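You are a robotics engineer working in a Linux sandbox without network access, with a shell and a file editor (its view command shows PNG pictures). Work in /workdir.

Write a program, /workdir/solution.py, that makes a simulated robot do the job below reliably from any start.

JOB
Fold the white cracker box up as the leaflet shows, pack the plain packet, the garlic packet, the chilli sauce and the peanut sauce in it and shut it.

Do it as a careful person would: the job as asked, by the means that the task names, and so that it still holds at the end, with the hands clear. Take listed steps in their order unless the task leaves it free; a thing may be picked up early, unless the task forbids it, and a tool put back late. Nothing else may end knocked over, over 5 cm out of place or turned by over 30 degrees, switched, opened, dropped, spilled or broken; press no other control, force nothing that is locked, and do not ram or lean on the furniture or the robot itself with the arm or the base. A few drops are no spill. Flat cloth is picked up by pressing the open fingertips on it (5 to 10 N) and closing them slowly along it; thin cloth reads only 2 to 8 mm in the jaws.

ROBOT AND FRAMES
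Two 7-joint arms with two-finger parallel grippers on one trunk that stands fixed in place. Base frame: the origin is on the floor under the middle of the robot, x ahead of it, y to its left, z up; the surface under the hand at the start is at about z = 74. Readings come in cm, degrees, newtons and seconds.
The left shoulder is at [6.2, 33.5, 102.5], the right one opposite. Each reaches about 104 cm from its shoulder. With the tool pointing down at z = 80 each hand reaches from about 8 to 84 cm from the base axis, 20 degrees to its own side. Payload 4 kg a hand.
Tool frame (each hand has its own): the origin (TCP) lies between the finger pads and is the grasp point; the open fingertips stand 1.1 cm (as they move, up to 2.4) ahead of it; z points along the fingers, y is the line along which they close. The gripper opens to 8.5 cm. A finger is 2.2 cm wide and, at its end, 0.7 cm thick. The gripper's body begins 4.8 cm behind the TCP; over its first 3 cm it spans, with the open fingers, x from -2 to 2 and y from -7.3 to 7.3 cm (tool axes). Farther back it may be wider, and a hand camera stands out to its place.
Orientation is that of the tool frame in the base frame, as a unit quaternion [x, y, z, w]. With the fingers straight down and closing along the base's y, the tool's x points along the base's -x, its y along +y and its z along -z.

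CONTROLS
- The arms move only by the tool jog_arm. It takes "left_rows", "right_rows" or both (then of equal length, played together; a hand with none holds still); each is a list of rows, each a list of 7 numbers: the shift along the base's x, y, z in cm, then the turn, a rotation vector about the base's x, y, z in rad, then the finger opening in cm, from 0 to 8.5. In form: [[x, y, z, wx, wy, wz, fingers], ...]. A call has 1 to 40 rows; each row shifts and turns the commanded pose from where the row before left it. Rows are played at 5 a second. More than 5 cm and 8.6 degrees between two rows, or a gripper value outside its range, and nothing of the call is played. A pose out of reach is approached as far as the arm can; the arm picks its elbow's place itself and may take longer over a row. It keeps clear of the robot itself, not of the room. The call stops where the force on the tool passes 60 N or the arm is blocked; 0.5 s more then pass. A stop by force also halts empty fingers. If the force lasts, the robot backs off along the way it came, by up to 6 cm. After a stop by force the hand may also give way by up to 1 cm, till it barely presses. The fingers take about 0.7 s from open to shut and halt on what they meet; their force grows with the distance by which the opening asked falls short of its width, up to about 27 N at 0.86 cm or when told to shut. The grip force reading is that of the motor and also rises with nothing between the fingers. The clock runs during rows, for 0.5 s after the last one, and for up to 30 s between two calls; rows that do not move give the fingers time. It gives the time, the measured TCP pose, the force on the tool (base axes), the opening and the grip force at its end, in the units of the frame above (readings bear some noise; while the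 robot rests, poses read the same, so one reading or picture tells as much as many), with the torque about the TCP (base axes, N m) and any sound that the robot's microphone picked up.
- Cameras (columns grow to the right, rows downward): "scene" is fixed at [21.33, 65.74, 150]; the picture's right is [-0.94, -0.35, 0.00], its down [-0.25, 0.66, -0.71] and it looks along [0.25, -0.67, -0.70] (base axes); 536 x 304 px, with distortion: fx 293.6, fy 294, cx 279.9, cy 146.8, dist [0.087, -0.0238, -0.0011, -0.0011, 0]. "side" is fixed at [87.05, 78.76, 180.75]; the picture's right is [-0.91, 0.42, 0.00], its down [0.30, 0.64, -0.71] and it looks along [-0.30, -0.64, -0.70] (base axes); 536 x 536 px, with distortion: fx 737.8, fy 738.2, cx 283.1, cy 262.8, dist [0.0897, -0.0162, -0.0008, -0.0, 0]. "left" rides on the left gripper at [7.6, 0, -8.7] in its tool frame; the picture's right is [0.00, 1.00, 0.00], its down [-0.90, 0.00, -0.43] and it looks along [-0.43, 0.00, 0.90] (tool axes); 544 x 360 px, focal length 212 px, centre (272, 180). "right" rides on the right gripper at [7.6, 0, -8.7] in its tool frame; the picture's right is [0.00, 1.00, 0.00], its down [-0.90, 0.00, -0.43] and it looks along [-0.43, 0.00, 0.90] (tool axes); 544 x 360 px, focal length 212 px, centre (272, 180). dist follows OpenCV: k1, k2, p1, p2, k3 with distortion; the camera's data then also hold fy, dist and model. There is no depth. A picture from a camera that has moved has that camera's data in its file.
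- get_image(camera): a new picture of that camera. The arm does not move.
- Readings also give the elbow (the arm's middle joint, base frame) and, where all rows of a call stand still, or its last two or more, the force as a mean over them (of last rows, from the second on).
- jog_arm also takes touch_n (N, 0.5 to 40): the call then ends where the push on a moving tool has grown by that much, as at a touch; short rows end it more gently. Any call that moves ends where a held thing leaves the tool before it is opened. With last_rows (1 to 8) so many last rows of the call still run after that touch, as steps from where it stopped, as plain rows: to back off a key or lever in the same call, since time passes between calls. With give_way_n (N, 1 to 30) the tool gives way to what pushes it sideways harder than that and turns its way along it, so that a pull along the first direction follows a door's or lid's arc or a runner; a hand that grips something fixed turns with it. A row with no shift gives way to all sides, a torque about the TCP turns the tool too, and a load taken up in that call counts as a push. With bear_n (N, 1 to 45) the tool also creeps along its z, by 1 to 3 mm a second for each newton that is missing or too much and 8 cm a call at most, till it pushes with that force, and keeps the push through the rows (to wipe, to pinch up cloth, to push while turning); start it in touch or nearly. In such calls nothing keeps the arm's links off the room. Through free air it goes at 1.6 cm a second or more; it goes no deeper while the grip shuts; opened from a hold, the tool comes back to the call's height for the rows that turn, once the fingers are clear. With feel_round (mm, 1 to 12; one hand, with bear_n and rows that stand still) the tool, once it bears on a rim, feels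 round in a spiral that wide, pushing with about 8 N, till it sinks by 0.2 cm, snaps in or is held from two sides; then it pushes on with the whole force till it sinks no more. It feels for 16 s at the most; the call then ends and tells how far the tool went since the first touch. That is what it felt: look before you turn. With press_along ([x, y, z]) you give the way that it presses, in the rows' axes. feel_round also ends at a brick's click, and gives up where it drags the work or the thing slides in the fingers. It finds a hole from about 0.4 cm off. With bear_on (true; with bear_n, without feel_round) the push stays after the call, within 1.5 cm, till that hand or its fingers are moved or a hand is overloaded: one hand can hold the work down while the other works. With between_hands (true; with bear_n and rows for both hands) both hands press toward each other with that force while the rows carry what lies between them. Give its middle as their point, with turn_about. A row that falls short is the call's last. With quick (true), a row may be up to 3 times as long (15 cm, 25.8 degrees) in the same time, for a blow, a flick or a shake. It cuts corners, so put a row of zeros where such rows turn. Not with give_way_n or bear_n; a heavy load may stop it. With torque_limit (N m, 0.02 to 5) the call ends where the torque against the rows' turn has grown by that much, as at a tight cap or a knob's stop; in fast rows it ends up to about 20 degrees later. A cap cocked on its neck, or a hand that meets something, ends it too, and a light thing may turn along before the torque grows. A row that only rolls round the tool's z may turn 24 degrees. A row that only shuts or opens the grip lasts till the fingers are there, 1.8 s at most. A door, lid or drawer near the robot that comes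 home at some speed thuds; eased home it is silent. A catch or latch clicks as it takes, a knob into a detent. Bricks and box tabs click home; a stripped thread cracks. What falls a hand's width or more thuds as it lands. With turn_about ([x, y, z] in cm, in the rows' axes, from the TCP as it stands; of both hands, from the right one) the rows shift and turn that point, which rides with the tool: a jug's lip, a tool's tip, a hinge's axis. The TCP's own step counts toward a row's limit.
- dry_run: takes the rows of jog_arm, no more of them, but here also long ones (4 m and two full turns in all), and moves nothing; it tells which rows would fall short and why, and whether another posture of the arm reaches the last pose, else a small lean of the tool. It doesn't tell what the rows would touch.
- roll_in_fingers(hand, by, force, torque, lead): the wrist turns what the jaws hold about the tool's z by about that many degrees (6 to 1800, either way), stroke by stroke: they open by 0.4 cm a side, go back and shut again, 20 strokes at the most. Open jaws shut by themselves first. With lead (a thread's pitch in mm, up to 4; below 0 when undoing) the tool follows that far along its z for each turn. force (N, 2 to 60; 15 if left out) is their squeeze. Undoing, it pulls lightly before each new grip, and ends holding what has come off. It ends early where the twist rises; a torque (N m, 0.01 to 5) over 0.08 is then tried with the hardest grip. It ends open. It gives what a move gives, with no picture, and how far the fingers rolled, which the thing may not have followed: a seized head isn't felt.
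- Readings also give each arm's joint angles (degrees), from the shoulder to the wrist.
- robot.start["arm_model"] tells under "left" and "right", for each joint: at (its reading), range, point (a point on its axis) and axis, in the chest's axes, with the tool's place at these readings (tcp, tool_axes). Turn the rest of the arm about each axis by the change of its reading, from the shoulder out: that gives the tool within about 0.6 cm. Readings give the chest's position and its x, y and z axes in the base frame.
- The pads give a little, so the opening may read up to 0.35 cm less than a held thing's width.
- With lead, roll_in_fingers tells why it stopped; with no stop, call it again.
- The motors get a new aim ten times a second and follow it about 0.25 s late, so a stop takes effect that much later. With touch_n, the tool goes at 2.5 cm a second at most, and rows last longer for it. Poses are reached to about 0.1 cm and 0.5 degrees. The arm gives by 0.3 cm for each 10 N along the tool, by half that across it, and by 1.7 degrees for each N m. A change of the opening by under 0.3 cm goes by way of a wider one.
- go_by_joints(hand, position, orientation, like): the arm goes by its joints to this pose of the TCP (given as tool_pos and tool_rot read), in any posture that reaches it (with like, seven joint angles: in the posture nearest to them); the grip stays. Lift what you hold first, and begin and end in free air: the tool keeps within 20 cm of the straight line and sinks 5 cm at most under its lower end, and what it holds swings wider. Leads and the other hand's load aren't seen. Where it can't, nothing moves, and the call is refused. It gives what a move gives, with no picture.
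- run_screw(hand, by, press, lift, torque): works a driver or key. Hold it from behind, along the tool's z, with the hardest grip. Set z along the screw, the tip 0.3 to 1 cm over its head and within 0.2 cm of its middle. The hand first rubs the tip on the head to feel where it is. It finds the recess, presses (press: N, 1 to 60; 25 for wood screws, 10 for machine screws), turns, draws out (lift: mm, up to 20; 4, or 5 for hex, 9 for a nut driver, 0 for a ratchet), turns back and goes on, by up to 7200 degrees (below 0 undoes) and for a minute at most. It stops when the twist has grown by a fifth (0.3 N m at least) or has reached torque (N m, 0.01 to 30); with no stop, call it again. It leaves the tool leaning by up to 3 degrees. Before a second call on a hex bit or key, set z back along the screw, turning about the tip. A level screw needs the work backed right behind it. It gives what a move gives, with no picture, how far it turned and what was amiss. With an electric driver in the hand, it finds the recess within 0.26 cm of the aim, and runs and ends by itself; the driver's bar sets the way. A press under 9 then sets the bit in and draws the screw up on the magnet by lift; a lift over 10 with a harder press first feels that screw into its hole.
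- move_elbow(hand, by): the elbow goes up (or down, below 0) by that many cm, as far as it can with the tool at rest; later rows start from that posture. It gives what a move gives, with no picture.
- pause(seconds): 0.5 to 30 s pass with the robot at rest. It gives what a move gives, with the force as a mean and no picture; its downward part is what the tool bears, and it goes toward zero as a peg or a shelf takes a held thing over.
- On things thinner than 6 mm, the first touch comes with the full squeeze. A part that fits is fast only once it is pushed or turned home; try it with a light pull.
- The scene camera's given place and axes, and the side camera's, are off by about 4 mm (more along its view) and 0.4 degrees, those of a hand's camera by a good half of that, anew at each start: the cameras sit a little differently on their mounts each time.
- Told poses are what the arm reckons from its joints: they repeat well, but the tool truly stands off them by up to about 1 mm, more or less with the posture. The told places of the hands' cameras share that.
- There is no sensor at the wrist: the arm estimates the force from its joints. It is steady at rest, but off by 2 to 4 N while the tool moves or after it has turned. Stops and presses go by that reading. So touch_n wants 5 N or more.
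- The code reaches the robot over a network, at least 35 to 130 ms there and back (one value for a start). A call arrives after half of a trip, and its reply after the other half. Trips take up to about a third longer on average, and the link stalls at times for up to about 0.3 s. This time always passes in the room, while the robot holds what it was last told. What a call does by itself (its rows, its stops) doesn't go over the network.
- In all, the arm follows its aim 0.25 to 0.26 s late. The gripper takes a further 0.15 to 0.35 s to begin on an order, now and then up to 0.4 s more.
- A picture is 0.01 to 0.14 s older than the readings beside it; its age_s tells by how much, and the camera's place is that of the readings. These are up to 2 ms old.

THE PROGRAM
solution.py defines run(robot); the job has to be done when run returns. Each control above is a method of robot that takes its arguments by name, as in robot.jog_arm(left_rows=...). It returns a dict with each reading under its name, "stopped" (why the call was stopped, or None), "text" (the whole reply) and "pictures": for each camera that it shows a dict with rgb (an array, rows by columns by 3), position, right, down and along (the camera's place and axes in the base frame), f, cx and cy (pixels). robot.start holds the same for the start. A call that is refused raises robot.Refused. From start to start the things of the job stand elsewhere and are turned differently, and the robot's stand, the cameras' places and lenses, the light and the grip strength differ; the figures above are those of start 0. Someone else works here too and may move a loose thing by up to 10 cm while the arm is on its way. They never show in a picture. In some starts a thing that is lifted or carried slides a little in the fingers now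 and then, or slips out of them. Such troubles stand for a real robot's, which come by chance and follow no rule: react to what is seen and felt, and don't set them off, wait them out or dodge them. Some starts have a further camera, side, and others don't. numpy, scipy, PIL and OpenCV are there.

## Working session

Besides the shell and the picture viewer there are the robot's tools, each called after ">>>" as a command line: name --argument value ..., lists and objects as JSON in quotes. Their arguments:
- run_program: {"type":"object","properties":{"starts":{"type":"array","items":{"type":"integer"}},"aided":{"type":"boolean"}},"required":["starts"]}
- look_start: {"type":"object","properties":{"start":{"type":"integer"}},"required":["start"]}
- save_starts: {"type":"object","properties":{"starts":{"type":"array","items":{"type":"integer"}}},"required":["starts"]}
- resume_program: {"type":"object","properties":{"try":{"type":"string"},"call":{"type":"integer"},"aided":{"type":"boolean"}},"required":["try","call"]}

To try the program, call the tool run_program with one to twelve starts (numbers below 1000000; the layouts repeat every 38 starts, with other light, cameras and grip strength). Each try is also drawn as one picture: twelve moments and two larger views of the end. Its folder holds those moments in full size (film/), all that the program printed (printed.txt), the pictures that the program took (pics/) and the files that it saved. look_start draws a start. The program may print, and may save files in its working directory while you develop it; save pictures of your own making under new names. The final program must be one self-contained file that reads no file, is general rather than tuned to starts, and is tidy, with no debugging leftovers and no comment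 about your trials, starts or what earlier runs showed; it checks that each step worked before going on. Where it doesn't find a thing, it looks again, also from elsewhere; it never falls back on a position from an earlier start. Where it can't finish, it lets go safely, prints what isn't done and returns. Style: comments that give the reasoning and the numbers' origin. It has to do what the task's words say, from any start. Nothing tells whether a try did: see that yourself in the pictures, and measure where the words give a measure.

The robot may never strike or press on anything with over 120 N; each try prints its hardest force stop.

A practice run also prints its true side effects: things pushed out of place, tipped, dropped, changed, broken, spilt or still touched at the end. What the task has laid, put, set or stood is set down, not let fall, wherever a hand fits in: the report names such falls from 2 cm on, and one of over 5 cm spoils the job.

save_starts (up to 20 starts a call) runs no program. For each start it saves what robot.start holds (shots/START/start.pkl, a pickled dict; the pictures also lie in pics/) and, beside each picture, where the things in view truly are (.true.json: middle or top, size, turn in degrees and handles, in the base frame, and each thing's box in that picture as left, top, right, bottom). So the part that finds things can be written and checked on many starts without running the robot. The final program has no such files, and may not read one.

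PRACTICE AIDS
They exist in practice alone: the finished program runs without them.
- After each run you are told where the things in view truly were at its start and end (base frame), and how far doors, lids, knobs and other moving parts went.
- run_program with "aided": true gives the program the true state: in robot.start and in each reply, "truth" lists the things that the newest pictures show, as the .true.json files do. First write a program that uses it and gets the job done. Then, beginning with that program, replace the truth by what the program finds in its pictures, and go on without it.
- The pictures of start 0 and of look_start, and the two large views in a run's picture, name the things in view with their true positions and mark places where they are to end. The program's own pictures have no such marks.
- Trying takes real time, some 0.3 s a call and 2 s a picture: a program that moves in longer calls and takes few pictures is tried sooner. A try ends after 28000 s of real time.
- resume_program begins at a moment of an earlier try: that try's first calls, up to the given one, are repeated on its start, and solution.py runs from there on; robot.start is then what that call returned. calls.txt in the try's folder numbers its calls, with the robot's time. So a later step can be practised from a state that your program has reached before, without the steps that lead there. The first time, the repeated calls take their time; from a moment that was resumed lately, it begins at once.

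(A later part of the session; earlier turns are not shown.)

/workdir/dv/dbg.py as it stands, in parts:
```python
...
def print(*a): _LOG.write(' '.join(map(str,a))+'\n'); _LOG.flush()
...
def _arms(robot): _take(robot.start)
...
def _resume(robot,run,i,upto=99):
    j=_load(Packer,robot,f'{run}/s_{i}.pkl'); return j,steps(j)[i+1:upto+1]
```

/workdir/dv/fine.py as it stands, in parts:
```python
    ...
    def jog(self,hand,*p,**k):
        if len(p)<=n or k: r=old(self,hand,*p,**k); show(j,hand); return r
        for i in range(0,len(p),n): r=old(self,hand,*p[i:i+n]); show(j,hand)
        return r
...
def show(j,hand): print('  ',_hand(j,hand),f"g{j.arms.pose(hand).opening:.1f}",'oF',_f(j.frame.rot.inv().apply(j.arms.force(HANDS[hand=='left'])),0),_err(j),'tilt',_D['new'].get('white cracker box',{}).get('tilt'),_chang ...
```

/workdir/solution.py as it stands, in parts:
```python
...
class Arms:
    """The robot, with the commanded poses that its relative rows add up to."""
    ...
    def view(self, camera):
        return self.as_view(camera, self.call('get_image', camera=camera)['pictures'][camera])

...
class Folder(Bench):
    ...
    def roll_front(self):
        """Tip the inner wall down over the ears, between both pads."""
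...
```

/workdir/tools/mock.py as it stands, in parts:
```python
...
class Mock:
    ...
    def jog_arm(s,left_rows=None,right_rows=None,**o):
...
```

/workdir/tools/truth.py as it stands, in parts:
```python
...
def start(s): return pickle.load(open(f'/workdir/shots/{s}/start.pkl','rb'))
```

View /workdir/runs/069_start99/film.png

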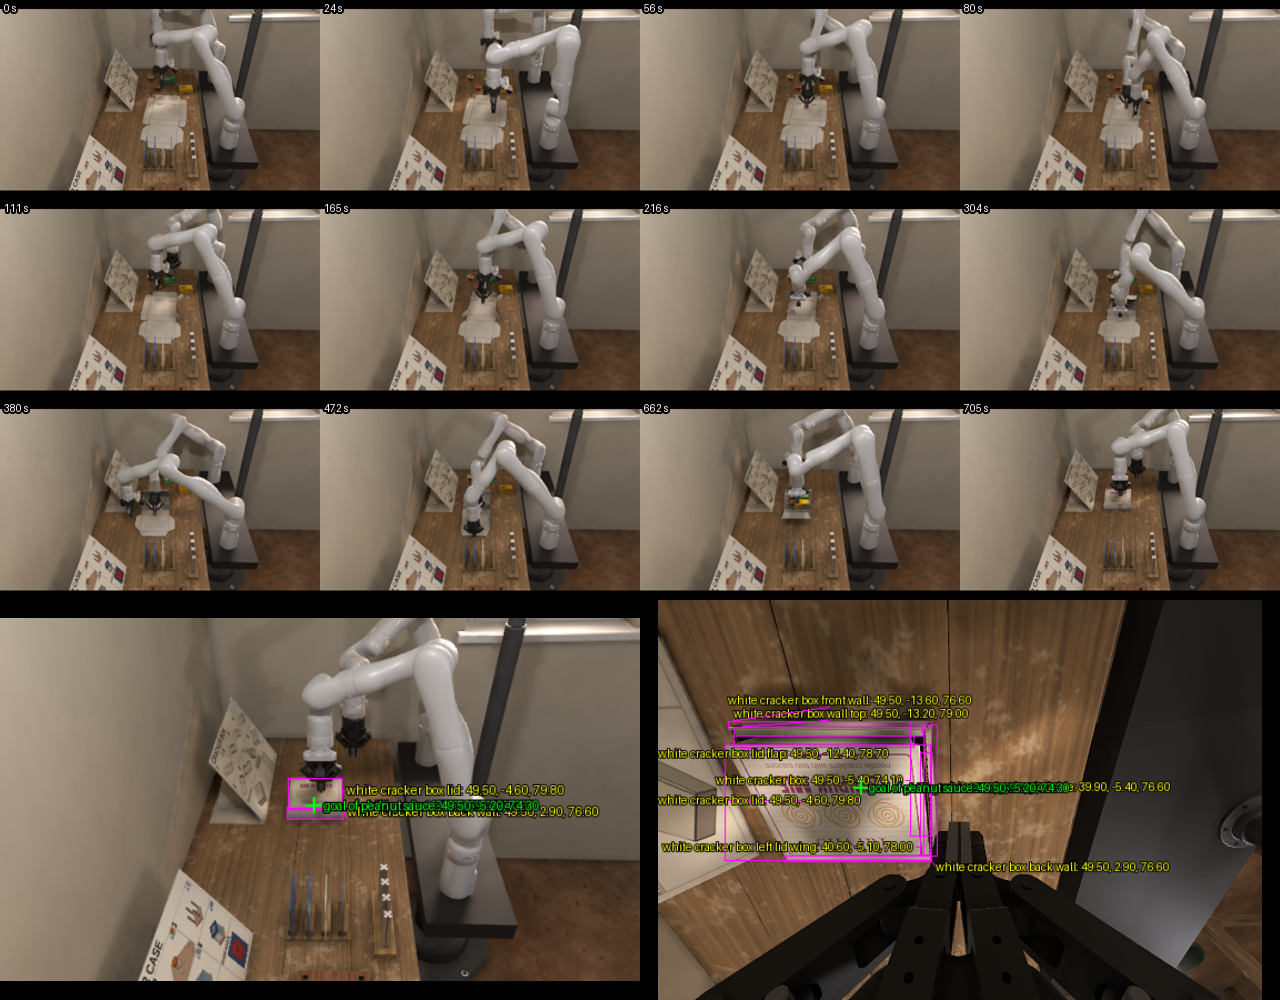

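```bash
cd /workdir && ls runs/069_start99 runs/069_start99/film && tail -30 runs/069_start99/calls.txt | cut -c1-250 && cat tools/sm.py && cat dv/dbg.py dv/fine.py dv/e1.py dv/zz.py dv/all.py
```

```text
runs/069_start99:
calls.txt
film
film.png
pics
printed.txt
solution.py

runs/069_start99/film:
00_0s.png
01_24s.png
02_56s.png
03_80s.png
04_111s.png
05_165s.png
06_216s.png
07_304s.png
08_380s.png
09_472s.png
10_662s.png
11_705s.png
329 647.5 s jog_arm
330 648.5 s jog_arm
331 650.0 s jog_arm
332 651.3 s go_by_joints
333 652.6 s jog_arm
334 652.6 s get_image
335 661.7 s go_by_joints
336 662.5 s jog_arm
337 666.8 s go_by_joints
338 668.1 s jog_arm
339 668.1 s get_image
340 670.4 s jog_arm
341 672.0 s jog_arm
342 673.3 s jog_arm
343 674.5 s jog_arm
344 678.4 s jog_arm
345 680.4 s jog_arm
346 682.1 s jog_arm
347 683.0 s jog_arm
348 684.0 s jog_arm
349 685.5 s jog_arm
350 687.2 s jog_arm
351 692.8 s pause
352 693.5 s jog_arm
353 694.9 s jog_arm
354 696.9 s jog_arm
355 698.0 s jog_arm
356 699.6 s jog_arm
357 705.1 s pause
358 705.2 s get_image
"""compact summary of runs: python3 tools/sm.py 051 [-v]"""
import sys,glob,re,os
for pre in [a for a in sys.argv[1:] if a[0]!='-']:
  for d in sorted(glob.glob(f'/workdir/runs/{pre}*'),key=lambda d:(d.split('_start')[0],int(d.split('_start')[1]))):
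    f=d+'/log.txt'
    if not os.path.exists(f): print(os.path.basename(d),'|',open(d+'/printed.txt').read()[-600:].replace('\n',' | ')); continue
    L=open(f).read().split('\n'); done=[l for l in L if ' == ' in l]
    ang={}
    for l in L:
        for k,v in re.findall(r'\b([A-Z]{2,3})=(-?\d+)',l): ang[k]=v
    print(os.path.basename(d),'last:',' '.join(done[-1].split()[:5]) if done else None,'|',' '.join(f'{k}{v}' for k,v in ang.items() if k in('LS','RS','FW','IW','BW','LID','LW','RW','FL')),'|',[l for l in L if l.startswith('wait')])
    for l in L:
        if re.search(r'FAIL|Could not|CRASH|GAVE|Not done|Error|REFUSED|File "',l) or ('TEXT' in l and re.search('stop|thud|short',l)): print('   ',l.strip()[:150])
import re as _re, pickle as _pk, builtins as _bi, time as _time
np.set_printoptions(precision=2, suppress=True, linewidth=200)
_LOG=open('log.txt','w')
def print(*a): _LOG.write(' '.join(map(str,a))+'\n'); _LOG.flush()
SHORT={'left side':'LS','right side':'RS','left front ear':'LFE','right front ear':'RFE','left back ear':'LBE','right back ear':'RBE','front wall':'FW','wall top':'WT','inner wall':'IW','back wall':'BW','lid':'LID','left lid wing':'LW','right lid wing':'RW','lid flap':'FL'}
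MINE={('side',-1):'LS',('side',1):'RS',('front ear',-1):'LFE',('front ear',1):'RFE',('back ear',-1):'LBE',('back ear',1):'RBE','front':'FW','top':'WT','inner':'IW','back':'BW','lid':'LID',('wing',-1):'LW',('wing',1):'RW','flap':'FL'}
_D=dict(T={},new={},seen={},n=0,job=None,depth=0)
_call=Arms.call
def _take(r):
    if r.get('truth'):
        tr=r['truth']; tr=tr['things'] if isinstance(tr,dict) else tr
        _D['new']={t['name'].replace('white cracker box ',''):t for t in tr}; _D['T'].update(_D['new'])
def _dcall(self,name,**a):
    try: r=_call(self,name,**a)
    except Trouble as e: print('  REFUSED',name,str(e)[:250]); raise
    _D['n']+=1
    for l in r.get('text','').split('\n'):
        if l and not _re.match(r'(left|right)_|chest|time|(left|right) joints allow|taken|stops so far',l): print('  TEXT',_D['n'],l[:110],*[_f(self.force(h),0) for h in HANDS if 'stop' in l])
    _take(r)
    if name=='get_image':
        c=a['camera']; p=r['pictures'][c]; j=_D['job']
        _pk.dump(dict(cam=c,pic=p,truth=_D['new'],T=_D['T'],opening=self.state.get(c+'_opening'),mount=self.mount.get(c),joints={h:self.state[h+'_joint angles'] for h in HANDS},frame=j and j.frame and j.frame.pose,angles=j and j.angles,springy=j and j.springy),open('v%03d_%s.pkl'%(_D['n'],c),'wb'))
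    return r
Arms.call=_dcall
def _truepose(T=None):
    T=T or _D['new']; b=T.get('white cracker box')
    if not b: return None
    p={k:np.array(v['pivot'][:2]) for k,v in T.items() if 'pivot' in v}; yaw=b['yaw']
    for a,c,o in(('left side','right side',0),('front wall','back wall',90)):
        if a in p and c in p: d=p[c]-p[a]; yaw=np.clip(np.degrees(np.arctan2(d[1],d[0]))-o,b['yaw']-.5,b['yaw']+.5); break
    return vec(*b['centre'][:2],yaw)
def _changes():
    t=_D['new']; out=[]
    for k,v in SHORT.items():
        if k in t and abs(t[k]['now']-_D['seen'].get(k,0))>2.5: _D['seen'][k]=t[k]['now']; out.append(f"{v}={t[k]['now']:.0f}")
    return ' '.join(out)
_f=lambda v,n=1:','.join(f'{x:.{n}f}' for x in v)
def _err(j):
    p=_truepose()
    return '' if p is None or j.frame is None else 'e(%s)'%_f(j.frame.pose-p)
def _trace(cls,name,show):
    old=getattr(cls,name)
    def new(self,*a,**k):
        _D['job']=self
        try: r=old(self,*a,**k)
        except Trouble as e: raise
        s=show(self,r,*a,**k)
        if s is not None: print(f"{_D['n']} {name}",s,_changes())
        return r
    setattr(cls,name,new)
_fit=fit_box
def fit_box(*a,**k): r=_fit(*a,**k); _D['fit']=r[2:]; return r
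def _hand(j,h): return f"{h[0]}({_f(j.tip(h))}) F({_f(j.frame.rot.inv().apply(j.arms.force(h)),0)})"
_trace(Bench,'look',lambda j,r,h,*c: f"{h[0]} {_err(j)} {_D['fit'][0]}/{_D['fit'][1]} "+' '.join(f"{MINE[n]}~{j.angles[n]:.0f}" for n in c))
_trace(Bench,'survey',lambda j,r: f"t={j.arms.state['time']:.0f} {_f(j.frame.pose)} {_err(j)} table {_f(j.table.frame.pose)} goods {len(j.goods)}")
_trace(Bench,'best_place',lambda j,r,*a: f"{_f(j.frame.pose,0)} -> {_f(r.pose,0)}")
_trace(Bench,'pin',lambda j,r,h,*a: _hand(j,h))
_ea=ear_angle
def ear_angle(*a): r=_ea(*a); print('  ear~',r); return r
for _n in 'lift_edge lift_front fold_over tip_front catch_front roll_front seat_front'.split(): _trace(Folder,_n,lambda j,r,*a,**k:_err(j))
def _save(j,tag):
    _pk.dump(dict(frame=j.frame.pose,angles=j.angles,springy=j.springy,holding=j.holding,goods=j.goods,wall=0,table=dict(vars(j.table),frame=j.table.frame.pose),mount=j.arms.mount,aim={h:(p.position,p.rot.as_quat(),p.opening) for h,p in j.arms.aim.items()},model=j.arms.robot.start['arm_model'],n=_D['n']),open(f's_{tag}.pkl','wb'))
def _load(cls,robot,path):
    S=_pk.load(open('/workdir/runs/'+path,'rb')); robot.start['arm_model']=S['model']; j=cls(robot); _D['job']=j; _D['n']=S['n']
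    j.frame=Frame(*S['frame']); j.angles=S['angles']; j.springy=S['springy']; j.holding=S['holding']; vars(j.table).update(S['table']); j.arms.mount=S['mount']; j.arms.wall=j.table.frame=Frame(*j.table.frame); j.goods=S['goods']
    j.arms.aim={h:Pose(p,Rot.from_quat(q),g) for h,(p,q,g) in S['aim'].items()}; return j
def _arms(robot): _take(robot.start)
def _gerr(j,n):
    t=_D['new'].get(n)
    if not t or n not in j.goods: return f'{n[:2]}?'
    g=j.goods[n]; tp=_truepose(_D['T']); L=Frame(*tp).local(np.array(t['centre']))
    return f"{n[:2]} err({_f(g[:2]-t['centre'][:2])}"+(f",{wrap(g[2]-t['yaw'],180):.0f}" if n in PACKETS else '')+f") true in box({_f(L)}"+(f",{wrap(t['yaw']-tp[2],180):.0f}" if n in PACKETS else '')+")"
_trace(Packer,'notice',lambda j,r,n: f"{_gerr(j,n)}")
_trace(Packer,'plan_grip',lambda j,r,n: f"{n} {_f(r[0])} way {r[1][0]}")
_trace(Packer,'pick',lambda j,r,n: f"g={j.arms.pose('right').opening:.2f} {j.arms.state['right_grip_force']:.0f}N")
_trace(Packer,'carry',lambda j,r,n,d: f"g={j.arms.pose('right').opening:.2f} {_gerr(j,n)[-28:]}")
_trace(Packer,'set_down',lambda j,r,n,d: f"{_err(j)}")

_steps=steps
def steps(j):
    _D['job']=j
    def wrapped(i,m):
        def f(*a):
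            try: m(*a)
            except Trouble: print(_D['n'],'FAIL',i,_err(j),_changes()); raise
            print(f"{_D['n']} == {i} {m.__name__ if m.__name__!='new' else 'survey'} t={j.arms.state['time']:.0f}",_err(j),_changes()); _save(j,i)
        return f
    return [(w,wrapped(i,m),*a) for i,(w,m,*a) in enumerate(_steps(j))]
def _resume(robot,run,i,upto=99):
    j=_load(Packer,robot,f'{run}/s_{i}.pkl'); return j,steps(j)[i+1:upto+1]
def fine(j,n=2):
    old=Arms.jog
    def jog(self,hand,*p,**k):
        if len(p)<=n or k: r=old(self,hand,*p,**k); show(j,hand); return r
        for i in range(0,len(p),n): r=old(self,hand,*p[i:i+n]); show(j,hand)
        return r
    Arms.jog=jog
def show(j,hand): print('  ',_hand(j,hand),f"g{j.arms.pose(hand).opening:.1f}",'oF',_f(j.frame.rot.inv().apply(j.arms.force(HANDS[hand=='left'])),0),_err(j),'tilt',_D['new'].get('white cracker box',{}).get('tilt'),_changes())
def run(robot):
    _arms(robot); j,st=_resume(robot,'067_start32',8); _D['n']=148
    oj=Arms.jog
    def fake(self,hand,*p,**k): self.aim[hand]=p[-1]
    Arms.jog=fake; j.roll_front(); Arms.jog=oj
    fine(j,1)
    try: j.seat_front(0)
    except Trouble as e: print(str(e)[:80])
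    print(j.arms.state['right_grip_force'],j.arms.heard)
_run=run
def run(robot):
    import traceback
    try: _arms(robot); _run(robot)
    except Trouble as e: print('GAVE UP',str(e)[:100])
    except Exception: print('CRASH',traceback.format_exc()[-900:])
_run0=run
def run(robot):
    _run0(robot); j=_D['job']; j.arms.wait(20); print('wait',_D['new'].get('lid',{}).get('now'))
```

```bash
cd /workdir && python3 tools/sm.py 065 067 | grep "last:" | cut -c1-170; for d in runs/067_start3[0-1] runs/067_start29; do grep -A14 "== 12 " $d/log.txt | cut -c1-140; done 2>/dev/null | head -60
```

```text
065_start7 last: 333 == 20 shut t=678 | LS90 RS90 FW90 IW85 RW101 LW101 FL87 BW87 LID92 | ['wait 92.1']
065_start9 last: 373 == 20 shut t=736 | LS90 RS90 FW91 IW85 RW101 LW97 FL87 BW87 LID93 | ['wait 92.8']
065_start10 last: 405 == 20 shut t=778 | LS91 RS91 FW91 IW86 RW101 LW98 FL87 BW88 LID92 | ['wait 92.4']
065_start12 last: 352 == 20 shut t=706 | LS90 RS90 FW88 IW85 RW101 LW98 FL87 BW87 LID93 | ['wait 92.7']
065_start14 last: 362 == 20 shut t=701 | LS88 RS88 FW89 IW86 RW101 LW98 FL87 BW87 LID92 | ['wait 92.4']
065_start17 last: 439 == 20 shut t=840 | LS90 RS90 FW89 IW85 RW101 LW101 FL87 BW87 LID92 | ['wait 92.8']
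065_start18 last: 377 == 20 shut t=762 | LS90 RS90 FW88 IW85 RW101 LW101 FL88 BW87 LID92 | ['wait 91.9']
065_start20 last: 354 == 20 shut t=700 | LS90 RS90 FW88 IW86 RW101 LW101 FL89 BW87 LID90 | ['wait 90.5']
065_start22 last: 381 == 20 shut t=758 | LS91 RS91 FW90 IW85 RW101 LW98 FL88 BW87 LID92 | ['wait 93.2']
065_start23 last: 298 == 16 pack t=571 | LS90 RS88 FW91 IW90 RW101 LW99 FL84 BW23 | ['wait -1.8']
065_start24 last: 353 == 20 shut t=688 | LS91 RS91 FW88 IW85 RW101 LW101 FL87 BW87 LID92 | ['wait 92.3']
065_start25 last: 379 == 20 shut t=744 | LS91 RS91 FW90 IW85 RW101 LW98 FL87 BW87 LID92 | ['wait 92.2']
067_start6 last: 356 == 20 shut t=712 | LS90 RS90 FW91 IW86 RW101 LW101 FL87 BW87 LID93 | ['wait 92.6']
067_start26 last: 358 == 20 shut t=736 | LS88 RS88 FW88 IW85 RW101 LW99 FL87 BW87 LID92 | ['wait 92.1']
067_start27 last: 355 == 20 shut t=740 | LS90 RS90 FW90 IW85 RW101 LW102 FL87 BW87 LID93 | ['wait 92.6']
067_start28 last: 364 == 20 shut t=727 | LS91 RS91 FW91 IW85 RW101 LW101 FL88 BW87 LID92 | ['wait 91.6']
067_start29 last: 362 == 20 shut t=735 | LS90 RS90 FW90 IW88 RW101 LW101 FL87 BW87 LID93 | ['wait 92.6']
067_start30 last: 356 == 20 shut t=746 | LS90 RS90 FW89 IW85 RW101 LW102 FL87 BW87 LID92 | ['wait 92.4']
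067_start31 last: 365 == 20 shut t=761 | LS90 RS90 FW90 IW86 RW101 LW101 FL88 BW87 LID92 | ['wait 91.8']
067_start32 last: 141 == 8 raise_front t=289 | LS90 RS90 FW13 IW59 BW2 | ['wait None']
067_start34 last: 369 == 20 shut t=757 | LS90 RS90 FW89 IW86 RW101 LW98 FL87 BW87 LID93 | ['wait 92.8']
067_start35 last: 361 == 20 shut t=728 | LS90 RS90 FW89 IW85 RW101 LW98 FL87 BW87 LID93 | ['wait 92.7']
067_start36 last: 373 == 20 shut t=732 | LS90 RS90 FW90 IW86 RW101 LW97 FL88 BW87 LID92 | ['wait 91.7']
067_start37 last: 354 == 20 shut t=708 | LS90 RS90 FW89 IW85 RW101 LW97 FL87 BW87 LID92 | ['wait 92.4']
218 == 12 fold_wing t=448 e(0.2,-0.0,0.0) 
226 look r e(0.2,0.3,-0.1) 28/102  
231 pin r(-0.0,14.7,0.9) F(-2,-15,38) 
232 look l e(0.1,-0.1,0.1) 72/89  
237 lift_edge e(0.1,0.0,0.1) FL=47
241 fold_over e(0.1,-0.1,0.1) FL=84
244 look l e(0.3,0.6,0.2) 68/91 FL~95 
244 == 13 fold_flap t=500 e(0.3,0.6,0.2) 
251 look r e(0.1,0.1,0.1) 64/125  
254 pin r(3.0,-6.9,5.6) F(-1,-3,22) 
255 look l e(0.1,-0.1,0.2) 70/109  
265 look l e(0.2,0.2,0.5) 74/116 BW~24 BW=25
265 == 14 raise_lid t=540 e(0.2,0.2,0.5) 
270 look r e(0.3,-0.0,0.3) 121/146  
270 plan_grip plain packet -84.5,0.0,-8.0,0.0,7.0 way 0 
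221 == 12 fold_wing t=448 e(0.0,-0.1,0.1) 
229 look r e(-0.1,-0.3,-0.2) 26/103  
234 pin r(0.1,15.0,0.7) F(-2,-11,36) 
235 look l e(-0.1,-0.1,-0.1) 69/89  
240 lift_edge e(-0.1,-0.1,-0.1) FL=34
244 fold_over e(-0.1,-0.1,0.2) FL=84
247 look l e(0.0,0.6,-0.3) 74/91 FL~94 
247 == 13 fold_flap t=497 e(0.0,0.6,-0.3) 
254 look r e(-0.1,-0.2,0.3) 38/132  
257 pin r(3.0,-7.0,5.5) F(-5,-1,28) 
258 look l e(-0.1,-0.1,0.1) 65/100  
267 look l e(0.0,-0.1,0.2) 95/117 BW~24 BW=27
267 == 14 raise_lid t=533 e(0.0,-0.1,0.2) 
272 look r e(-0.0,-0.3,0.1) 105/130  
272 plan_grip plain packet -51.9,-10.0,-8.0,0.0,7.0 way 0 
221 == 12 fold_wing t=447 e(0.1,0.1,0.8) 
229 look r e(-0.1,0.0,0.2) 26/103  
234 pin r(0.1,14.9,0.8) F(1,-12,44) 
235 look l e(-0.0,0.0,-0.1) 71/89  
240 lift_edge e(-0.0,0.0,-0.1) FL=41
244 fold_over e(-0.0,0.0,0.2) FL=84
247 look l e(-0.0,0.8,0.1) 82/91 FL~94 
247 == 13 fold_flap t=500 e(-0.0,0.8,0.1) 
254 look r e(0.0,-0.1,0.3) 109/138  
259 pin r(3.0,-6.8,5.6) F(2,-1,35) 
260 look l e(-0.1,0.1,-0.0) 76/110  
270 look l e(-0.1,0.4,0.2) 88/107 BW~20 BW=22
270 == 14 raise_lid t=541 e(-0.1,0.4,0.2) 
275 look r e(-0.2,-0.0,0.1) 119/137  
275 plan_grip plain packet 34.3,0.0,0.0,0.0,7.0 way 0 
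```

```bash
cd /workdir; cat src/60_pack.py
```

```text
# ---------------------------------------------------------------------------------------
# Packing.
# ---------------------------------------------------------------------------------------

# Two rows, with a finger's room between them, and clear of where wings and flap come down.
SLOTS = {PLAIN: (-2.7, 4.1), GARLIC: (-2.7, -2.6), CHILLI: (5.2, 3.5), PEANUT: (5.2, -2.7)}
GRIP_HEIGHT = 1.4   # of the fingertips above a thing's foot
WORLD = Frame(0, 0, 0)


def hand_balls(opening):
    """Balls (x, y, z, radius) that cover the hand, in tool axes from between the fingertips."""
    balls = [(7.6, 0, -11.5, 3), (0, 0, -16, 4.8), (0, 0, -24, 4.8), (0, 0, -32, 6)]
    for s in (-1, 1):
        balls.append((0, s * 2.6, -10.5, 3.8))
        balls += [(x, s * (opening / 2 + out), z, radius) for x in (-0.5, 0.5)
                  for out, z, radius in ((0.3, -0.5, 0.6), (0.3, -1.7, 0.6), (0.7, -3, 1), (1.2, -5.5, 1.6))]
    return np.array(balls)


class Grip(NamedTuple):
    heading: float  # of the camera's side of the hand
    pitch: float    # lean about the closing line
    roll: float     # lean to the side
    along: float    # from the thing's middle towards the heading
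    opening: float

    def rot(self):
        return turn(UP, self.heading) * turn(EX, self.roll) * turn(EY, self.pitch) * upright(EX)

    def point(self):
        """Where the fingertips are, from the middle of the thing's foot."""
        return vec(*self.along * vec(*cs(self.heading)), GRIP_HEIGHT)


class Packer(Folder):
    def within(self, pose):
        x, y, _ = self.frame.local((*pose[:2], 0))
        return abs(x) < SIDE_X and abs(y) < BACK_Y

    def inside(self, name):
        return self.within(self.goods[name])

    def foot(self, name):
        return vec(*self.goods[name][:2], CARD * self.inside(name))

    def in_slot(self, name):
        """Whether a thing lies in the box, close enough to its slot to hinder nothing."""
        if name not in self.goods:
            return False
        corners = self.frame.local(outline(name, self.goods[name]))
        off = self.frame.local((*self.goods[name][:2], 0))[:2] - SLOTS[name]
        return (np.abs(off).max() < 1.3 and np.abs(corners[:, 0]).max() < 8.6
                and corners[:, 1].min() > -6.4)

    def plan_grip(self, name):
        """The grip that keeps the hand clear of everything round a thing, with the least lean.

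        A lean about the closing line is kept till the thing is set down. A sideways lean is not:
        the pads tilt the thing to themselves.
        """
        arms, foot = self.arms, self.foot(name)
        middle, room = WORLD.world(foot), self.table.room(least=11)
        near = [rim_points(card_faces(self.frame, self.angles))[1]]
        for other in set(self.goods) - {name}:
            corners = outline(other, self.goods[other]) + UP * (GOODS_HEIGHT - 0.5)
            near += [np.linspace(a, b, 40 // len(corners), endpoint=False)
                     for a, b in zip(corners, np.roll(corners, 1, 0))]
        near = cKDTree(np.concatenate(near))
        headings = self.goods[name][2] + vec(0, 180) if name in PACKETS else range(0, 360, 15)
        options = []
        for choice in product(headings, (0, -10, 10, -20, 20, -30, 30), (0, -8, 8, -16, 16),
                              (0, -1.6, 1.6, -3.2, 3.2) if name in PACKETS else [0], (7.0, 6.0)):
            grip = Grip(*choice)
            point, balls = middle + grip.point(), hand_balls(grip.opening)
            centres = point + grip.rot().apply(balls[:, :3])
            gaps = np.array([near.query(centres)[0] - 0.4,
                             self.table.frame.local(centres)[:, 1] - 1.5,
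                             # The leaflet leans back, and so leaves more room higher up.
                             room(centres) + 0.5 * (centres[:, 2] - TABLE_Z)]) - balls[:, 3]
            stretch = arms.chain['right'].stretch(Pose(point, grip.rot()))
            options.append((12 * (np.minimum(gaps, 0) ** 2).sum() + max(0, stretch - 69) ** 2
                            + (grip.pitch / 16) ** 2 + (grip.roll / 9) ** 2
                            + (grip.along / 3) ** 2 + 7 - grip.opening, grip))
        best, least = None, np.inf
        for cost, grip in sorted(options)[:60]:
            for way in (0, 180):
                twist = abs(wrap(self.frame.yaw + way - grip.heading))
                if cost < least and twist < 140:
                    down = grip._replace(heading=way, roll=0)
                    # Towards the near side, the back ear stands in the finger's way.
                    total = cost + twist / 90 + (name == PLAIN) * max(0, -down.point()[0])
                    total += arms.posture('right', self.gripping(foot, grip),
                                          [self.in_box(name, down)])[0]
                    if total < least:
                        best, least = (grip, down), total
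        if best is None:
            raise Trouble(f'the {name} is out of reach')
        return best

    def gripping(self, foot, grip, opening=8.5, back=0.0):
        """The hand round a thing whose foot is given in the base frame, or so far back from it."""
        return self.at(foot + grip.point(), grip.rot(), opening, UP * back, WORLD)

    def in_box(self, name, down, opening=5.0):
        return self.at(vec(*SLOTS[name], CARD) + down.point(), down.rot(), opening)

    def notice(self, name):
        """Update where the goods round one of them are, from higher up if it is not seen."""
        arms, base = self.arms, self.foot(name)[2]
        home = arms.aim['right']
        for shift in ((0, 0, 0), (-3, 3, 5)):
            if any(shift):
                arms.jog('right', home.moved(shift))
            found = find_goods(arms.view('right'), self.table.colour['right'], self.goods[name],
                               14, base)
            if any(shift):
                arms.jog('right', home)
            self.goods.update((other, pose) for other, pose in found.items()
                              if other == name or not self.inside(other))
            if name in found:
                return
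        del self.goods[name]
        raise Trouble(f'the {name} is not where it was')

    def approach(self, name):
        """Bring the hand over a thing, with a last look from close by. Should it or a neighbour
        have been moved, the grip is planned anew."""
        for _ in range(3):
            known, (grip, down) = dict(self.goods), self.plan_grip(name)
            self.station('right', self.foot(name) + UP * 17, grip.rot(), 8.5, frame=WORLD,
                         then=[self.gripping(self.foot(name), grip), self.in_box(name, down)])
            for close in (False, True):
                self.notice(name)
                changes = {other: np.abs(wrap(pose - known.get(other, pose + 9), 180))
                           for other, pose in self.goods.items()}
                if any((change > (1.5, 1.5, 12)).any() for change in changes.values()):
                    break
                twist = wrap(self.goods[name][2] - known[name][2], 180)
                aligned = grip._replace(heading=grip.heading + twist)
                if close:
                    return aligned, down
                self.arms.jog('right', self.gripping(self.foot(name), aligned, back=6.6))
        raise Trouble(f'the things round the {name} do not lie still')

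    def pick(self, name):
        """Grasp a thing; gives the grip, in the box's frame, with which to set it down."""
        grip, down = self.approach(name)
        arms, foot = self.arms, self.foot(name)
        arms.jog('right', self.gripping(foot, grip, grip.opening, back=4.5), still=2)
        width = 2 * (PACKET_HALF[1] if name in PACKETS else CUP_RADIUS)
        grasp = self.gripping(foot, grip, width)
        if arms.jog('right', grasp.moved(opening=grip.opening), step=0.5, touch_n=10):
            raise Trouble(f'a finger met something beside the {name}')
        arms.jog('right', grasp.moved(opening=width - 0.9), still=5)
        if abs(arms.pose('right').opening - width) > 0.65:
            raise Trouble(f'the {name} is not between the fingers')
        arms.carrying = True
        return down

    def carry(self, name, down):
        """Bring the thing over its slot, no higher than it takes to pass the goods and the walls."""
        arms, start = self.arms, self.arms.aim['right']
        end = self.in_box(name, down, arms.pose('right').opening)
        spin, path = (end.rot * start.rot.inv()).as_rotvec(), []
        for share in np.linspace(0, 1, 14):
            position = start.position + share * (end.position - start.position)
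            beside = np.linalg.norm(np.maximum(np.abs(self.frame.local(position)[:2]) - (10, 8.5), 0))
            rot = Rot.from_rotvec(spin * np.clip((share - 0.25) / 0.6, 0, 1)) * start.rot
            path.append(Pose(position + UP * np.interp(beside, (7, 10), (6.4, 4.6)), rot, start.opening))
        arms.jog('right', *path, step=2.5, swing=6)
        return end.moved(opening=start.opening)

    def set_down(self, name, down):
        arms, end = self.arms, self.carry(name, down)
        if not arms.holds('right'):
            raise Trouble(f'the {name} has slipped out')
        width = arms.pose('right').opening
        arms.jog('right', end, step=0.5, touch_n=6)
        if arms.pose('right').position[2] > end.position[2] + 1.5:
            # It has met a wall or a neighbour: see whether the box is still where it was.
            arms.jog('right', end.moved(UP * 7))
            self.fit(arms.view('right'))
            end = self.carry(name, down)
            arms.jog('right', end, step=0.5, touch_n=8)
        arms.carrying = False
        arms.jog('right', arms.aim['right'].moved(opening=width + 0.9), still=4)
        self.leave('right', self.frame.rot.inv().apply(end.rot.apply(DOWN)) * 7)

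    def inspect(self, *awaited):
        """See which goods lie in the box, from up to three places, as lids glare from some."""
        expected = {*awaited, *filter(self.inside, self.goods)}
        missing = set(expected)
        camera = np.sign(self.frame.rot.inv().apply(self.arms.aim['right'].rot.apply(EX))[0]) * EX
        for place in (vec(0, -1, 21), vec(0, 3, 19) - 7 * camera, vec(0, -6, 23) + 2 * camera):
            self.station('right', place, upright(camera), 8.5)
            view = self.look('right')
            found = find_goods(view, self.table.colour['right'], self.frame.origin, 10, CARD)
            found = {name: pose for name, pose in found.items()
                     if name in expected and self.within(pose)}
            self.goods.update(found)
            missing -= set(found)
            if not missing:
                break
        for name in missing:
            self.goods.pop(name, None)

    def pack(self, name):
        if self.tip('left')[1] < 25:
            self.park('left', 28)
        if self.attempt or not any(map(self.inside, self.goods)):
            self.inspect(*{name} - set(self.goods))
        if name not in self.goods:
            self.seek([name])
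        if name not in self.goods:
            raise Trouble(f'the {name} is not to be seen')
        if not self.in_slot(name):
            down = self.pick(name)
            del self.goods[name]
            self.set_down(name, down)
            self.inspect(name)
        if not self.in_slot(name):
            raise Trouble(f'the {name} does not lie in its place')

    def check_goods(self):
        """The last look into the box has shown all four; one that was pushed is put back."""
        for name in SLOTS:
            if not self.in_slot(name):
                self.pack(name)
```

```bash
cd /workdir && cp solution.py /workdir/fallback_069.py && sed -n 138,165p runs/067_start32/calls.txt | tr '\n' ';' && grep -n "" runs/067_start32/log.txt | sed -n '/== 8/,+10p' | cut -c1-160
cat > dv/e1.py <<'E'
def run(robot):
    _arms(robot); j,st=_resume(robot,'067_start32',8); _D['n']=148
    oj=Arms.jog
    def fake(self,hand,*p,**k): self.aim[hand]=p[-1]
    Arms.jog=fake; j.roll_front(); Arms.jog=oj
    show(j,'right'); f=j.finger; a=j.arms
    a.jog('right', f(-5, 1.8, 0, 3.3), f(-5, 0.6, 0, 3.3), still=1); show(j,'right'); print(a.state['time'],a.state['right_grip_force'])
    a.view('right'); a.view('left')
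    a.jog('right', f(-6.2, 0.55, 0, 2.1), still=2); show(j,'right'); print(a.state['time'],a.state['right_grip_force'])
    a.jog('right', f(-7.7, 0.5), still=6); show(j,'right'); print(a.state['time'],a.state['right_grip_force'])
    a.view('right'); a.view('left')
E
./build fine.py e1.py
```

```text
138 283.1 s jog_arm;139 288.4 s go_by_joints;140 289.1 s jog_arm;141 289.2 s get_image;142 293.6 s jog_arm;143 297.0 s jog_arm;144 298.8 s jog_arm;145 300.4 s jog_arm;146 302.0 s jog_arm;147 303.2 s jog_arm;148 305.3 s jog_arm;149 308.4 s jog_arm;150 310.1 s jog_arm;151 312.1 s jog_arm;152 314.1 s jog_arm;153 316.6 s jog_arm;154 318.6 s jog_arm;155 320.6 s jog_arm;156 322.6 s jog_arm;157 324.6 s jog_arm;158 326.5 s jog_arm;159 328.3 s jog_arm;160 329.6 s jog_arm;161 331.9 s jog_arm;162 334.0 s jog_arm;163 335.0 s jog_arm;164 336.4 s jog_arm;165 338.3 s go_by_joints;43:141 == 8 raise_front t=289 e(0.1,0.2,0.0) 
44:144 tip_front e(0.1,0.2,0.0) LFE=93 RFE=93 FW=89 WT=76 IW=9
45:148 roll_front e(0.1,0.2,0.0) LS=90 RS=90 WT=98 IW=58
46:  TEXT 160 stopped in row 3 (left hand): the force on the tool passed its limit at 62 N (the readings are from after the  -4,0,-0 6,1,-1
47:160 FAIL 9 e(0.4,1.3,-0.3) LFE=89 RFE=99 FW=76 WT=5 IW=115 BW=11
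48:Could not roll the front wall over and lock it: a move of the right hand ended early: stopped in row 3 (left hand): the force on the tool passed its limit at
49:168 look l e(0.1,0.2,-1.0) 37/109  RFE=88 FW=52 WT=26 IW=69 BW=2
50:172 pin l(0.0,2.9,0.8) F(-3,1,41) 
51:173 look r e(0.1,2.7,0.4) 71/130  
52:178 pin l(0.0,2.9,0.7) F(-4,3,40) 
53:179 look r e(0.1,2.7,0.1) 73/138  
```

>>> resume_program --try "067_start32" --call 148 --aided true

```text
start 32: the program ran to its end; ended at 312 s after 7 calls; force stops 0; side effects: order box is still touched; order box front is still touched; order box inner is still touched; picture: runs/070_start32/film.png
truly, at the start (base frame, cm): white cracker box middle [52.8, -9.6, 74.1], turned -17.0 degrees; plain packet middle [38.8, -36.3, 75.7], turned -11.0 degrees; white cracker box inside top [52.8, -9.5, 74.3], turned -17.0 degrees; garlic packet middle [49.6, -39.2, 75.7], turned -83.0 degrees; chilli sauce middle [67.3, -33.2, 75.7], turned -55.0 degrees; peanut sauce middle [61.1, -42.1, 75.7], turned -126.0 degrees; white cracker box left side middle [41.2, -6.1, 74.1], turned to 0.0 degrees (shut 90.0, open 0.0); white cracker box left back ear middle [44.4, 4.0, 74.1], turned to 0.0 degrees (shut 90.0, open 0.0); white cracker box left front ear middle [38.1, -16.3, 74.1], turned to 0.0 degrees (shut 90.0, open 0.0); white cracker box back wall middle [55.9, 0.5, 74.1], turned to 0.0 degrees (shut 90.0, open 0.0); white cracker box front wall middle [49.6, -19.7, 74.1], turned to -0.0 degrees (shut 90.0, open 0.0); white cracker box left lid wing middle [48.4, 13.6, 74.1], turned to 0.0 degrees (shut 90.0, open 0.0); white cracker box inner wall middle [48.0, -24.9, 74.2], turned to 0.0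 degrees (shut 90.0, open 0.0); white cracker box wall top middle [48.8, -22.3, 74.2], turned to -0.0 degrees (shut 90.0, open 0.0); white cracker box lid middle [58.9, 10.1, 74.1], turned to -0.0 degrees (shut 90.0, open 0.0); white cracker box right side middle [64.3, -13.2, 74.1], turned to 0.0 degrees (shut 90.0, open 0.0)
truly, at the end (base frame, cm): white cracker box middle [43.5, -1.1, 74.1], turned -4.0 degrees; plain packet middle [38.8, -36.3, 75.7], turned -11.0 degrees; white cracker box inside top [43.5, -0.9, 74.3], turned -4.0 degrees; garlic packet middle [49.6, -39.2, 75.7], turned -83.0 degrees; chilli sauce middle [67.3, -33.2, 75.7], turned -55.0 degrees; peanut sauce middle [61.1, -42.1, 75.7], turned -126.0 degrees; white cracker box inner wall middle [43.0, -7.6, 78.0], turned to 99.2 degrees (shut 90.0, open 0.0); white cracker box front wall middle [42.9, -9.5, 76.6], turned to 83.4 degrees (shut 90.0, open 0.0); white cracker box wall top middle [42.9, -9.6, 79.2], turned to 36.9 degrees (shut 90.0, open 0.0); white cracker box left front ear middle [36.2, -8.5, 76.5], turned to 89.3 degrees (shut 90.0, open 0.0); white cracker box right front ear middle [49.6, -9.4, 76.5], turned to 89.3 degrees (shut 90.0, open 0.0); white cracker box back wall middle [44.2, 9.4, 74.2], turned to 0.3 degrees (shut 90.0, open 0.0); white cracker box right back ear middle [51.0, 6.3, 76.5], turned to 86.5 degrees (shut 90.0, open 0.0); white cracker box left back ear middle [37.1, 7.3, 76.5], turned to 87.6 degrees (shut 90.0, open 0.0); white cracker box right side middle [53.1, -1.8, 76.6], turned to 90.3 degrees (shut 90.0, open 0.0); white cracker box left side middle [33.9, -0.4, 76.6], turned to 90.3 degrees (shut 90.0, open 0.0)
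truly, parts that move: white cracker box left side turns from 90 (shut) to 0 (open) degrees: 0 at the start, 0 to 90.3 on the way, 90.3 at the end; white cracker box left back ear turns from 90 (shut) to 0 (open) degrees: 0 at the start, 0 to 87.6 on the way, 87.6 at the end; white cracker box left front ear turns from 90 (shut) to 0 (open) degrees: 0 at the start, 0 to 89.3 on the way, 89.3 at the end; white cracker box back wall turns from 90 (shut) to 0 (open) degrees: 0 at the start, 0 to 0.3 on the way, 0.3 at the end; white cracker box front wall turns from 90 (shut) to 0 (open) degrees: -0 at the start, -0 to 90.6 on the way, 83.4 at the end; white cracker box left lid wing turns from 90 (shut) to 0 (open) degrees: 0 at the start, 0 to 0 on the way, 0 at the end; white cracker box inner wall turns from 90 (shut) to 0 (open) degrees: 0 at the start, 0 to 99.2 on the way, 99.2 at the end; white cracker box wall top turns from 90 (shut) to 0 (open) degrees: -0 at the start, -0 to 97.6 on the way, 36.9 at the end
```

```bash
cd /workdir && cat runs/070_start32/log.txt; ls runs/070_start32 runs/070_start32/pics; cat tools/t12.py | head -20; python3 - <<'E'
from PIL import Image
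import glob
fs=sorted(glob.glob('/workdir/runs/070_start32/pics/*.png'))
print(fs)
fs=[f for f in fs if 'right' in f or 'left' in f][-4:]
ims=[Image.open(f) for f in fs]
W=Image.new('RGB',(1088,720))
for i,im in enumerate(ims): W.paste(im,((i%2)*544,(i//2)*360))
W.save('/workdir/view/a.png')
E
```

```text
148 roll_front e(0.1,0.2,0.0) LS=90 RS=90 RFE=91 LBE=88 RBE=86 FW=91 WT=98 IW=58
   r(0.1,-7.6,2.4) F(4,-8,6) g2.0 oF -3,8,41 e(0.1,0.2,0.0) tilt 0 
   r(-0.0,-6.9,0.6) F(9,-1,-3) g4.5 oF -3,9,41 e(0.1,0.2,0.0) tilt 0 FW=83 WT=60 IW=74
308.4 22.2
   r(-0.0,-7.0,0.6) F(7,7,-4) g4.2 oF -3,8,41 e(0.1,0.3,0.0) tilt 0 LFE=89 WT=47 IW=89
309.8 22.6
   r(-0.0,-7.2,0.6) F(7,11,-4) g4.1 oF -3,6,40 e(0.1,0.4,0.0) tilt 0 WT=37 IW=99
311.8 24.3
runs/070_start32:
calls.txt
film
film.png
log.txt
pics
printed.txt
solution.py
v150_right.pkl
v151_left.pkl
v154_right.pkl
v155_left.pkl

runs/070_start32/pics:
185_right.json
185_right.png
186_left.json
186_left.png
189_right.json
189_right.png
190_left.json
190_left.png
from src import *
ims=[]
for d,n in (('066_start23',300),('066_start23',330),('066_start23',315),('066_start23',354)):
    r=dumps(d,'%03d_*'%n)[0]; v=mkview(r); f,a,m,s=fit_box([v],Frame(*r['frame']),r['angles'],r['springy']); ims.append(overlay(v,f,a)); print(f.pose-r['frame'],m,s,{k:(round(r['angles'][k]),round(a[k])) for k in r['springy']})
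tile(ims,2)
['/workdir/runs/070_start32/pics/185_right.png', '/workdir/runs/070_start32/pics/186_left.png', '/workdir/runs/070_start32/pics/189_right.png', '/workdir/runs/070_start32/pics/190_left.png']
```

View /workdir/view/a.png

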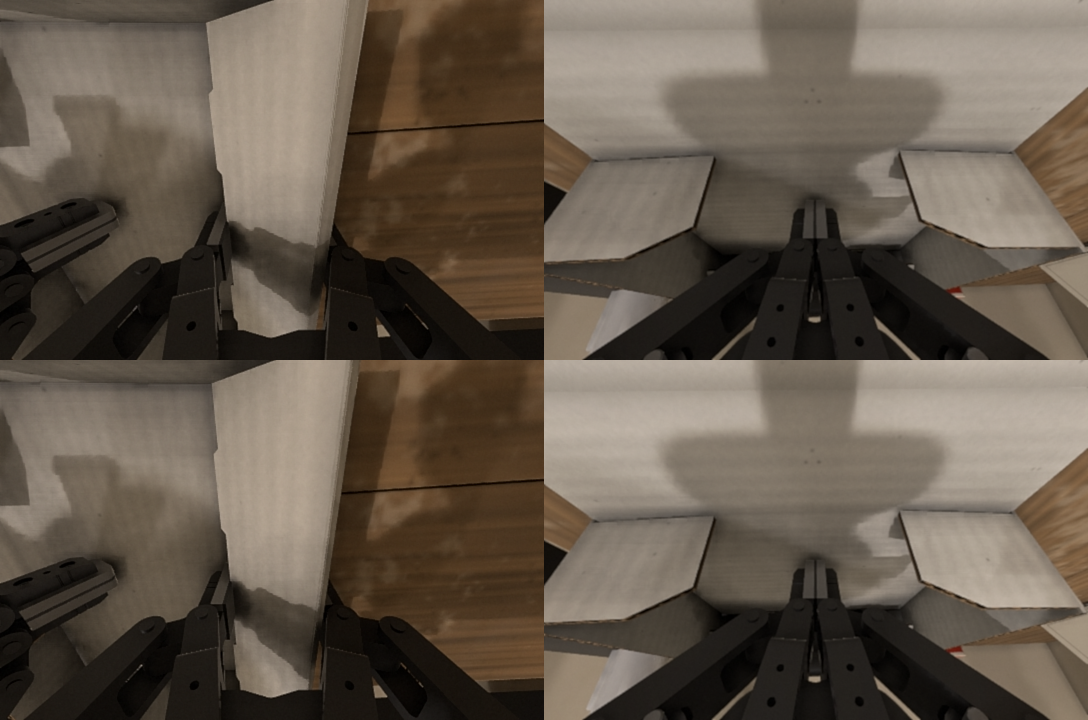

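```bash
cd /workdir && cat runs/068_start32/log.txt | cut -c1-130; cat runs/068_start32/calls.txt | tail -12 | tr '\n' ';'; python3 - <<'E'
import glob,re
for d in sorted(glob.glob('/workdir/runs/06[57]_start*')):
    L=open(d+'/log.txt').read(); m=re.search(r'(\d+) roll_front',L); s=re.search(r'(\d+) seat_front',L)
    n=int(m[1]); T={int(l.split()[0]):float(l.split()[1]) for l in open(d+'/calls.txt') if l[0].isdigit()}
    g=re.search(r'pick g=\S+ (\d+)N',L)
    print(d[-11:],[round(T[k]-T[k-1],1) for k in range(n-3,n+4)],s and int(s[1])-n,g and g[1])
E
```

```text
148 roll_front e(0.1,0.2,0.0) LS=90 RS=90 LFE=91 RFE=91 LBE=88 RBE=86 FW=91 WT=98 IW=58
   r(0.1,-6.9,0.6) F(7,-2,-1) g3.5 oF -3,9,41 e(0.1,0.2,0.0) tilt 0 IW=51
   r(0.0,-7.4,0.5) F(8,-1,-3) g2.5 oF -3,9,41 e(0.1,0.2,0.0) tilt 0 WT=93 IW=67
   r(0.0,-7.7,0.5) F(7,-1,-3) g1.8 oF -3,9,41 e(0.1,0.2,0.0) tilt 0 WT=77 IW=92
   r(0.0,-8.1,0.6) F(7,-5,0) g0.9 oF -3,9,41 e(0.1,0.2,0.0) tilt 0 WT=70 IW=110
   r(0.0,-8.1,0.7) F(6,0,-3) g3.0 oF -3,8,41 e(0.1,0.3,0.3) tilt 0 WT=77 IW=102
   r(0.0,-7.6,9.1) F(5,1,-3) g3.0 oF -3,8,41 e(0.1,0.3,0.0) tilt 0 
   r(0.0,-7.7,5.8) F(5,0,-4) g0.0 oF -3,8,41 e(0.1,0.3,0.0) tilt 0 
  TEXT 156 heard: click, click
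   r(-0.1,-7.6,4.9) F(-2,-2,31) g0.0 oF -2,8,40 e(0.1,0.3,0.0) tilt 0 WT=94 IW=85
   r(-0.0,-7.6,7.3) F(7,3,-4) g0.0 oF -3,8,41 e(0.1,0.3,0.0) tilt 0 
157 seat_front e(0.1,0.3,0.0) 
21.8 heard: click, click
146 302.0 s jog_arm;147 303.2 s jog_arm;148 305.3 s jog_arm;149 307.3 s jog_arm;150 309.0 s jog_arm;151 310.9 s jog_arm;152 313.4 s jog_arm;153 316.1 s jog_arm;154 317.2 s jog_arm;155 318.8 s jog_arm;156 321.6 s jog_arm;157 322.6 s jog_arm;065_start10 [1.4, 1.8, 1.2, 1.1, 1.8, 1.6, 2.0] 8 28
065_start12 [1.9, 1.2, 1.1, 1.2, 1.8, 1.2, 2.0] 10 31
065_start14 [1.6, 1.1, 1.2, 1.2, 1.1, 1.2, 2.0] 8 22
065_start17 [1.0, 1.4, 1.1, 1.2, 1.2, 1.7, 2.8] 8 24
065_start18 [1.7, 1.2, 1.7, 1.9, 1.2, 1.2, 2.0] 8 32
065_start20 [1.6, 1.1, 1.7, 1.2, 1.2, 1.8, 2.0] 8 40
065_start22 [1.0, 1.3, 2.0, 1.2, 1.2, 2.0, 2.5] 8 30
065_start23 [1.0, 1.2, 1.3, 1.6, 1.2, 1.1, 1.5] 10 22
065_start24 [1.0, 1.2, 1.2, 1.2, 1.7, 1.7, 1.9] 8 30
065_start25 [1.0, 1.3, 1.2, 2.0, 1.1, 1.7, 2.0] 10 21
/065_start7 [1.5, 1.2, 1.2, 1.2, 1.2, 1.7, 2.0] 8 36
/065_start9 [0.9, 2.1, 1.2, 1.2, 1.2, 1.7, 2.0] 9 22
067_start26 [1.5, 1.2, 1.2, 1.3, 1.1, 1.7, 2.0] 8 31
067_start27 [1.8, 1.5, 1.2, 1.2, 1.8, 1.9, 2.0] 8 38
067_start28 [1.5, 1.1, 1.2, 1.2, 1.1, 1.7, 2.5] 8 28
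067_start29 [1.5, 1.7, 1.6, 1.7, 1.2, 1.2, 2.6] 8 23
067_start30 [1.5, 1.4, 1.8, 1.9, 1.2, 1.2, 2.0] 8 27
067_start31 [1.5, 1.2, 1.2, 1.1, 1.2, 1.2, 2.0] 8 35
067_start32 [1.6, 1.6, 1.2, 2.1, 3.1, 1.7, 2.0] None None
067_start34 [1.6, 1.6, 1.2, 1.2, 1.2, 1.1, 2.0] 8 30
067_start35 [1.0, 1.2, 1.2, 1.2, 2.3, 1.7, 1.9] 9 22
067_start36 [1.4, 1.2, 1.1, 1.8, 1.2, 1.1, 2.5] 8 21
067_start37 [1.6, 1.9, 1.2, 1.1, 2.0, 1.7, 2.4] 8 23
/067_start6 [1.7, 1.2, 1.2, 1.1, 1.2, 1.1, 2.0] 8 37
```

```bash
cd /workdir && cat > dv/e2.py <<'E'
def run(robot):
    t=[robot.start['time']]
    def go(*rows):
        r=robot.jog_arm(right_rows=[[0,0,dz,0,0,0,o] for dz,o in rows]); dt=r['time']-t[0]; t[0]=r['time']
        return f"{dt:.1f}s/{r['right_opening']:.2f}"
    def reset(o): go((0,0),(0,0),(0,0)); go((0,o)); go((0,o),(0,o))
    for name,o,rows in (('1row move',1.8,[(.3,3.3)]),('1row still',1.8,[(0,3.3)]),('move move still',1.8,[(.3,3.3),(-.3,3.3),(0,3.3)]),('move move move',1.8,[(.3,3.3),(-.3,3.3),(.1,3.3)]),
          ('small move',3.1,[(.3,3.3)]),('small still',3.1,[(0,3.3)]),('small close',3.5,[(.3,3.3)]),('ramp .4',3.0,[(.3,2.6),(-.3,2.2),(.3,1.8)]),('ramp .28',4.6,[(.3,4.32),(-.3,4.04),(.3,3.76)]),('move',3.3,[(.3,3.3),(-.3,3.3),(.1,3.3)])):
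        out=[]
        for k in range(7):
            reset(o); out.append(go(*[(dz*(-1)**k,g) for dz,g in rows]))
        print(name,*out)
E
./build e2.py
```

```text
(no output)
```

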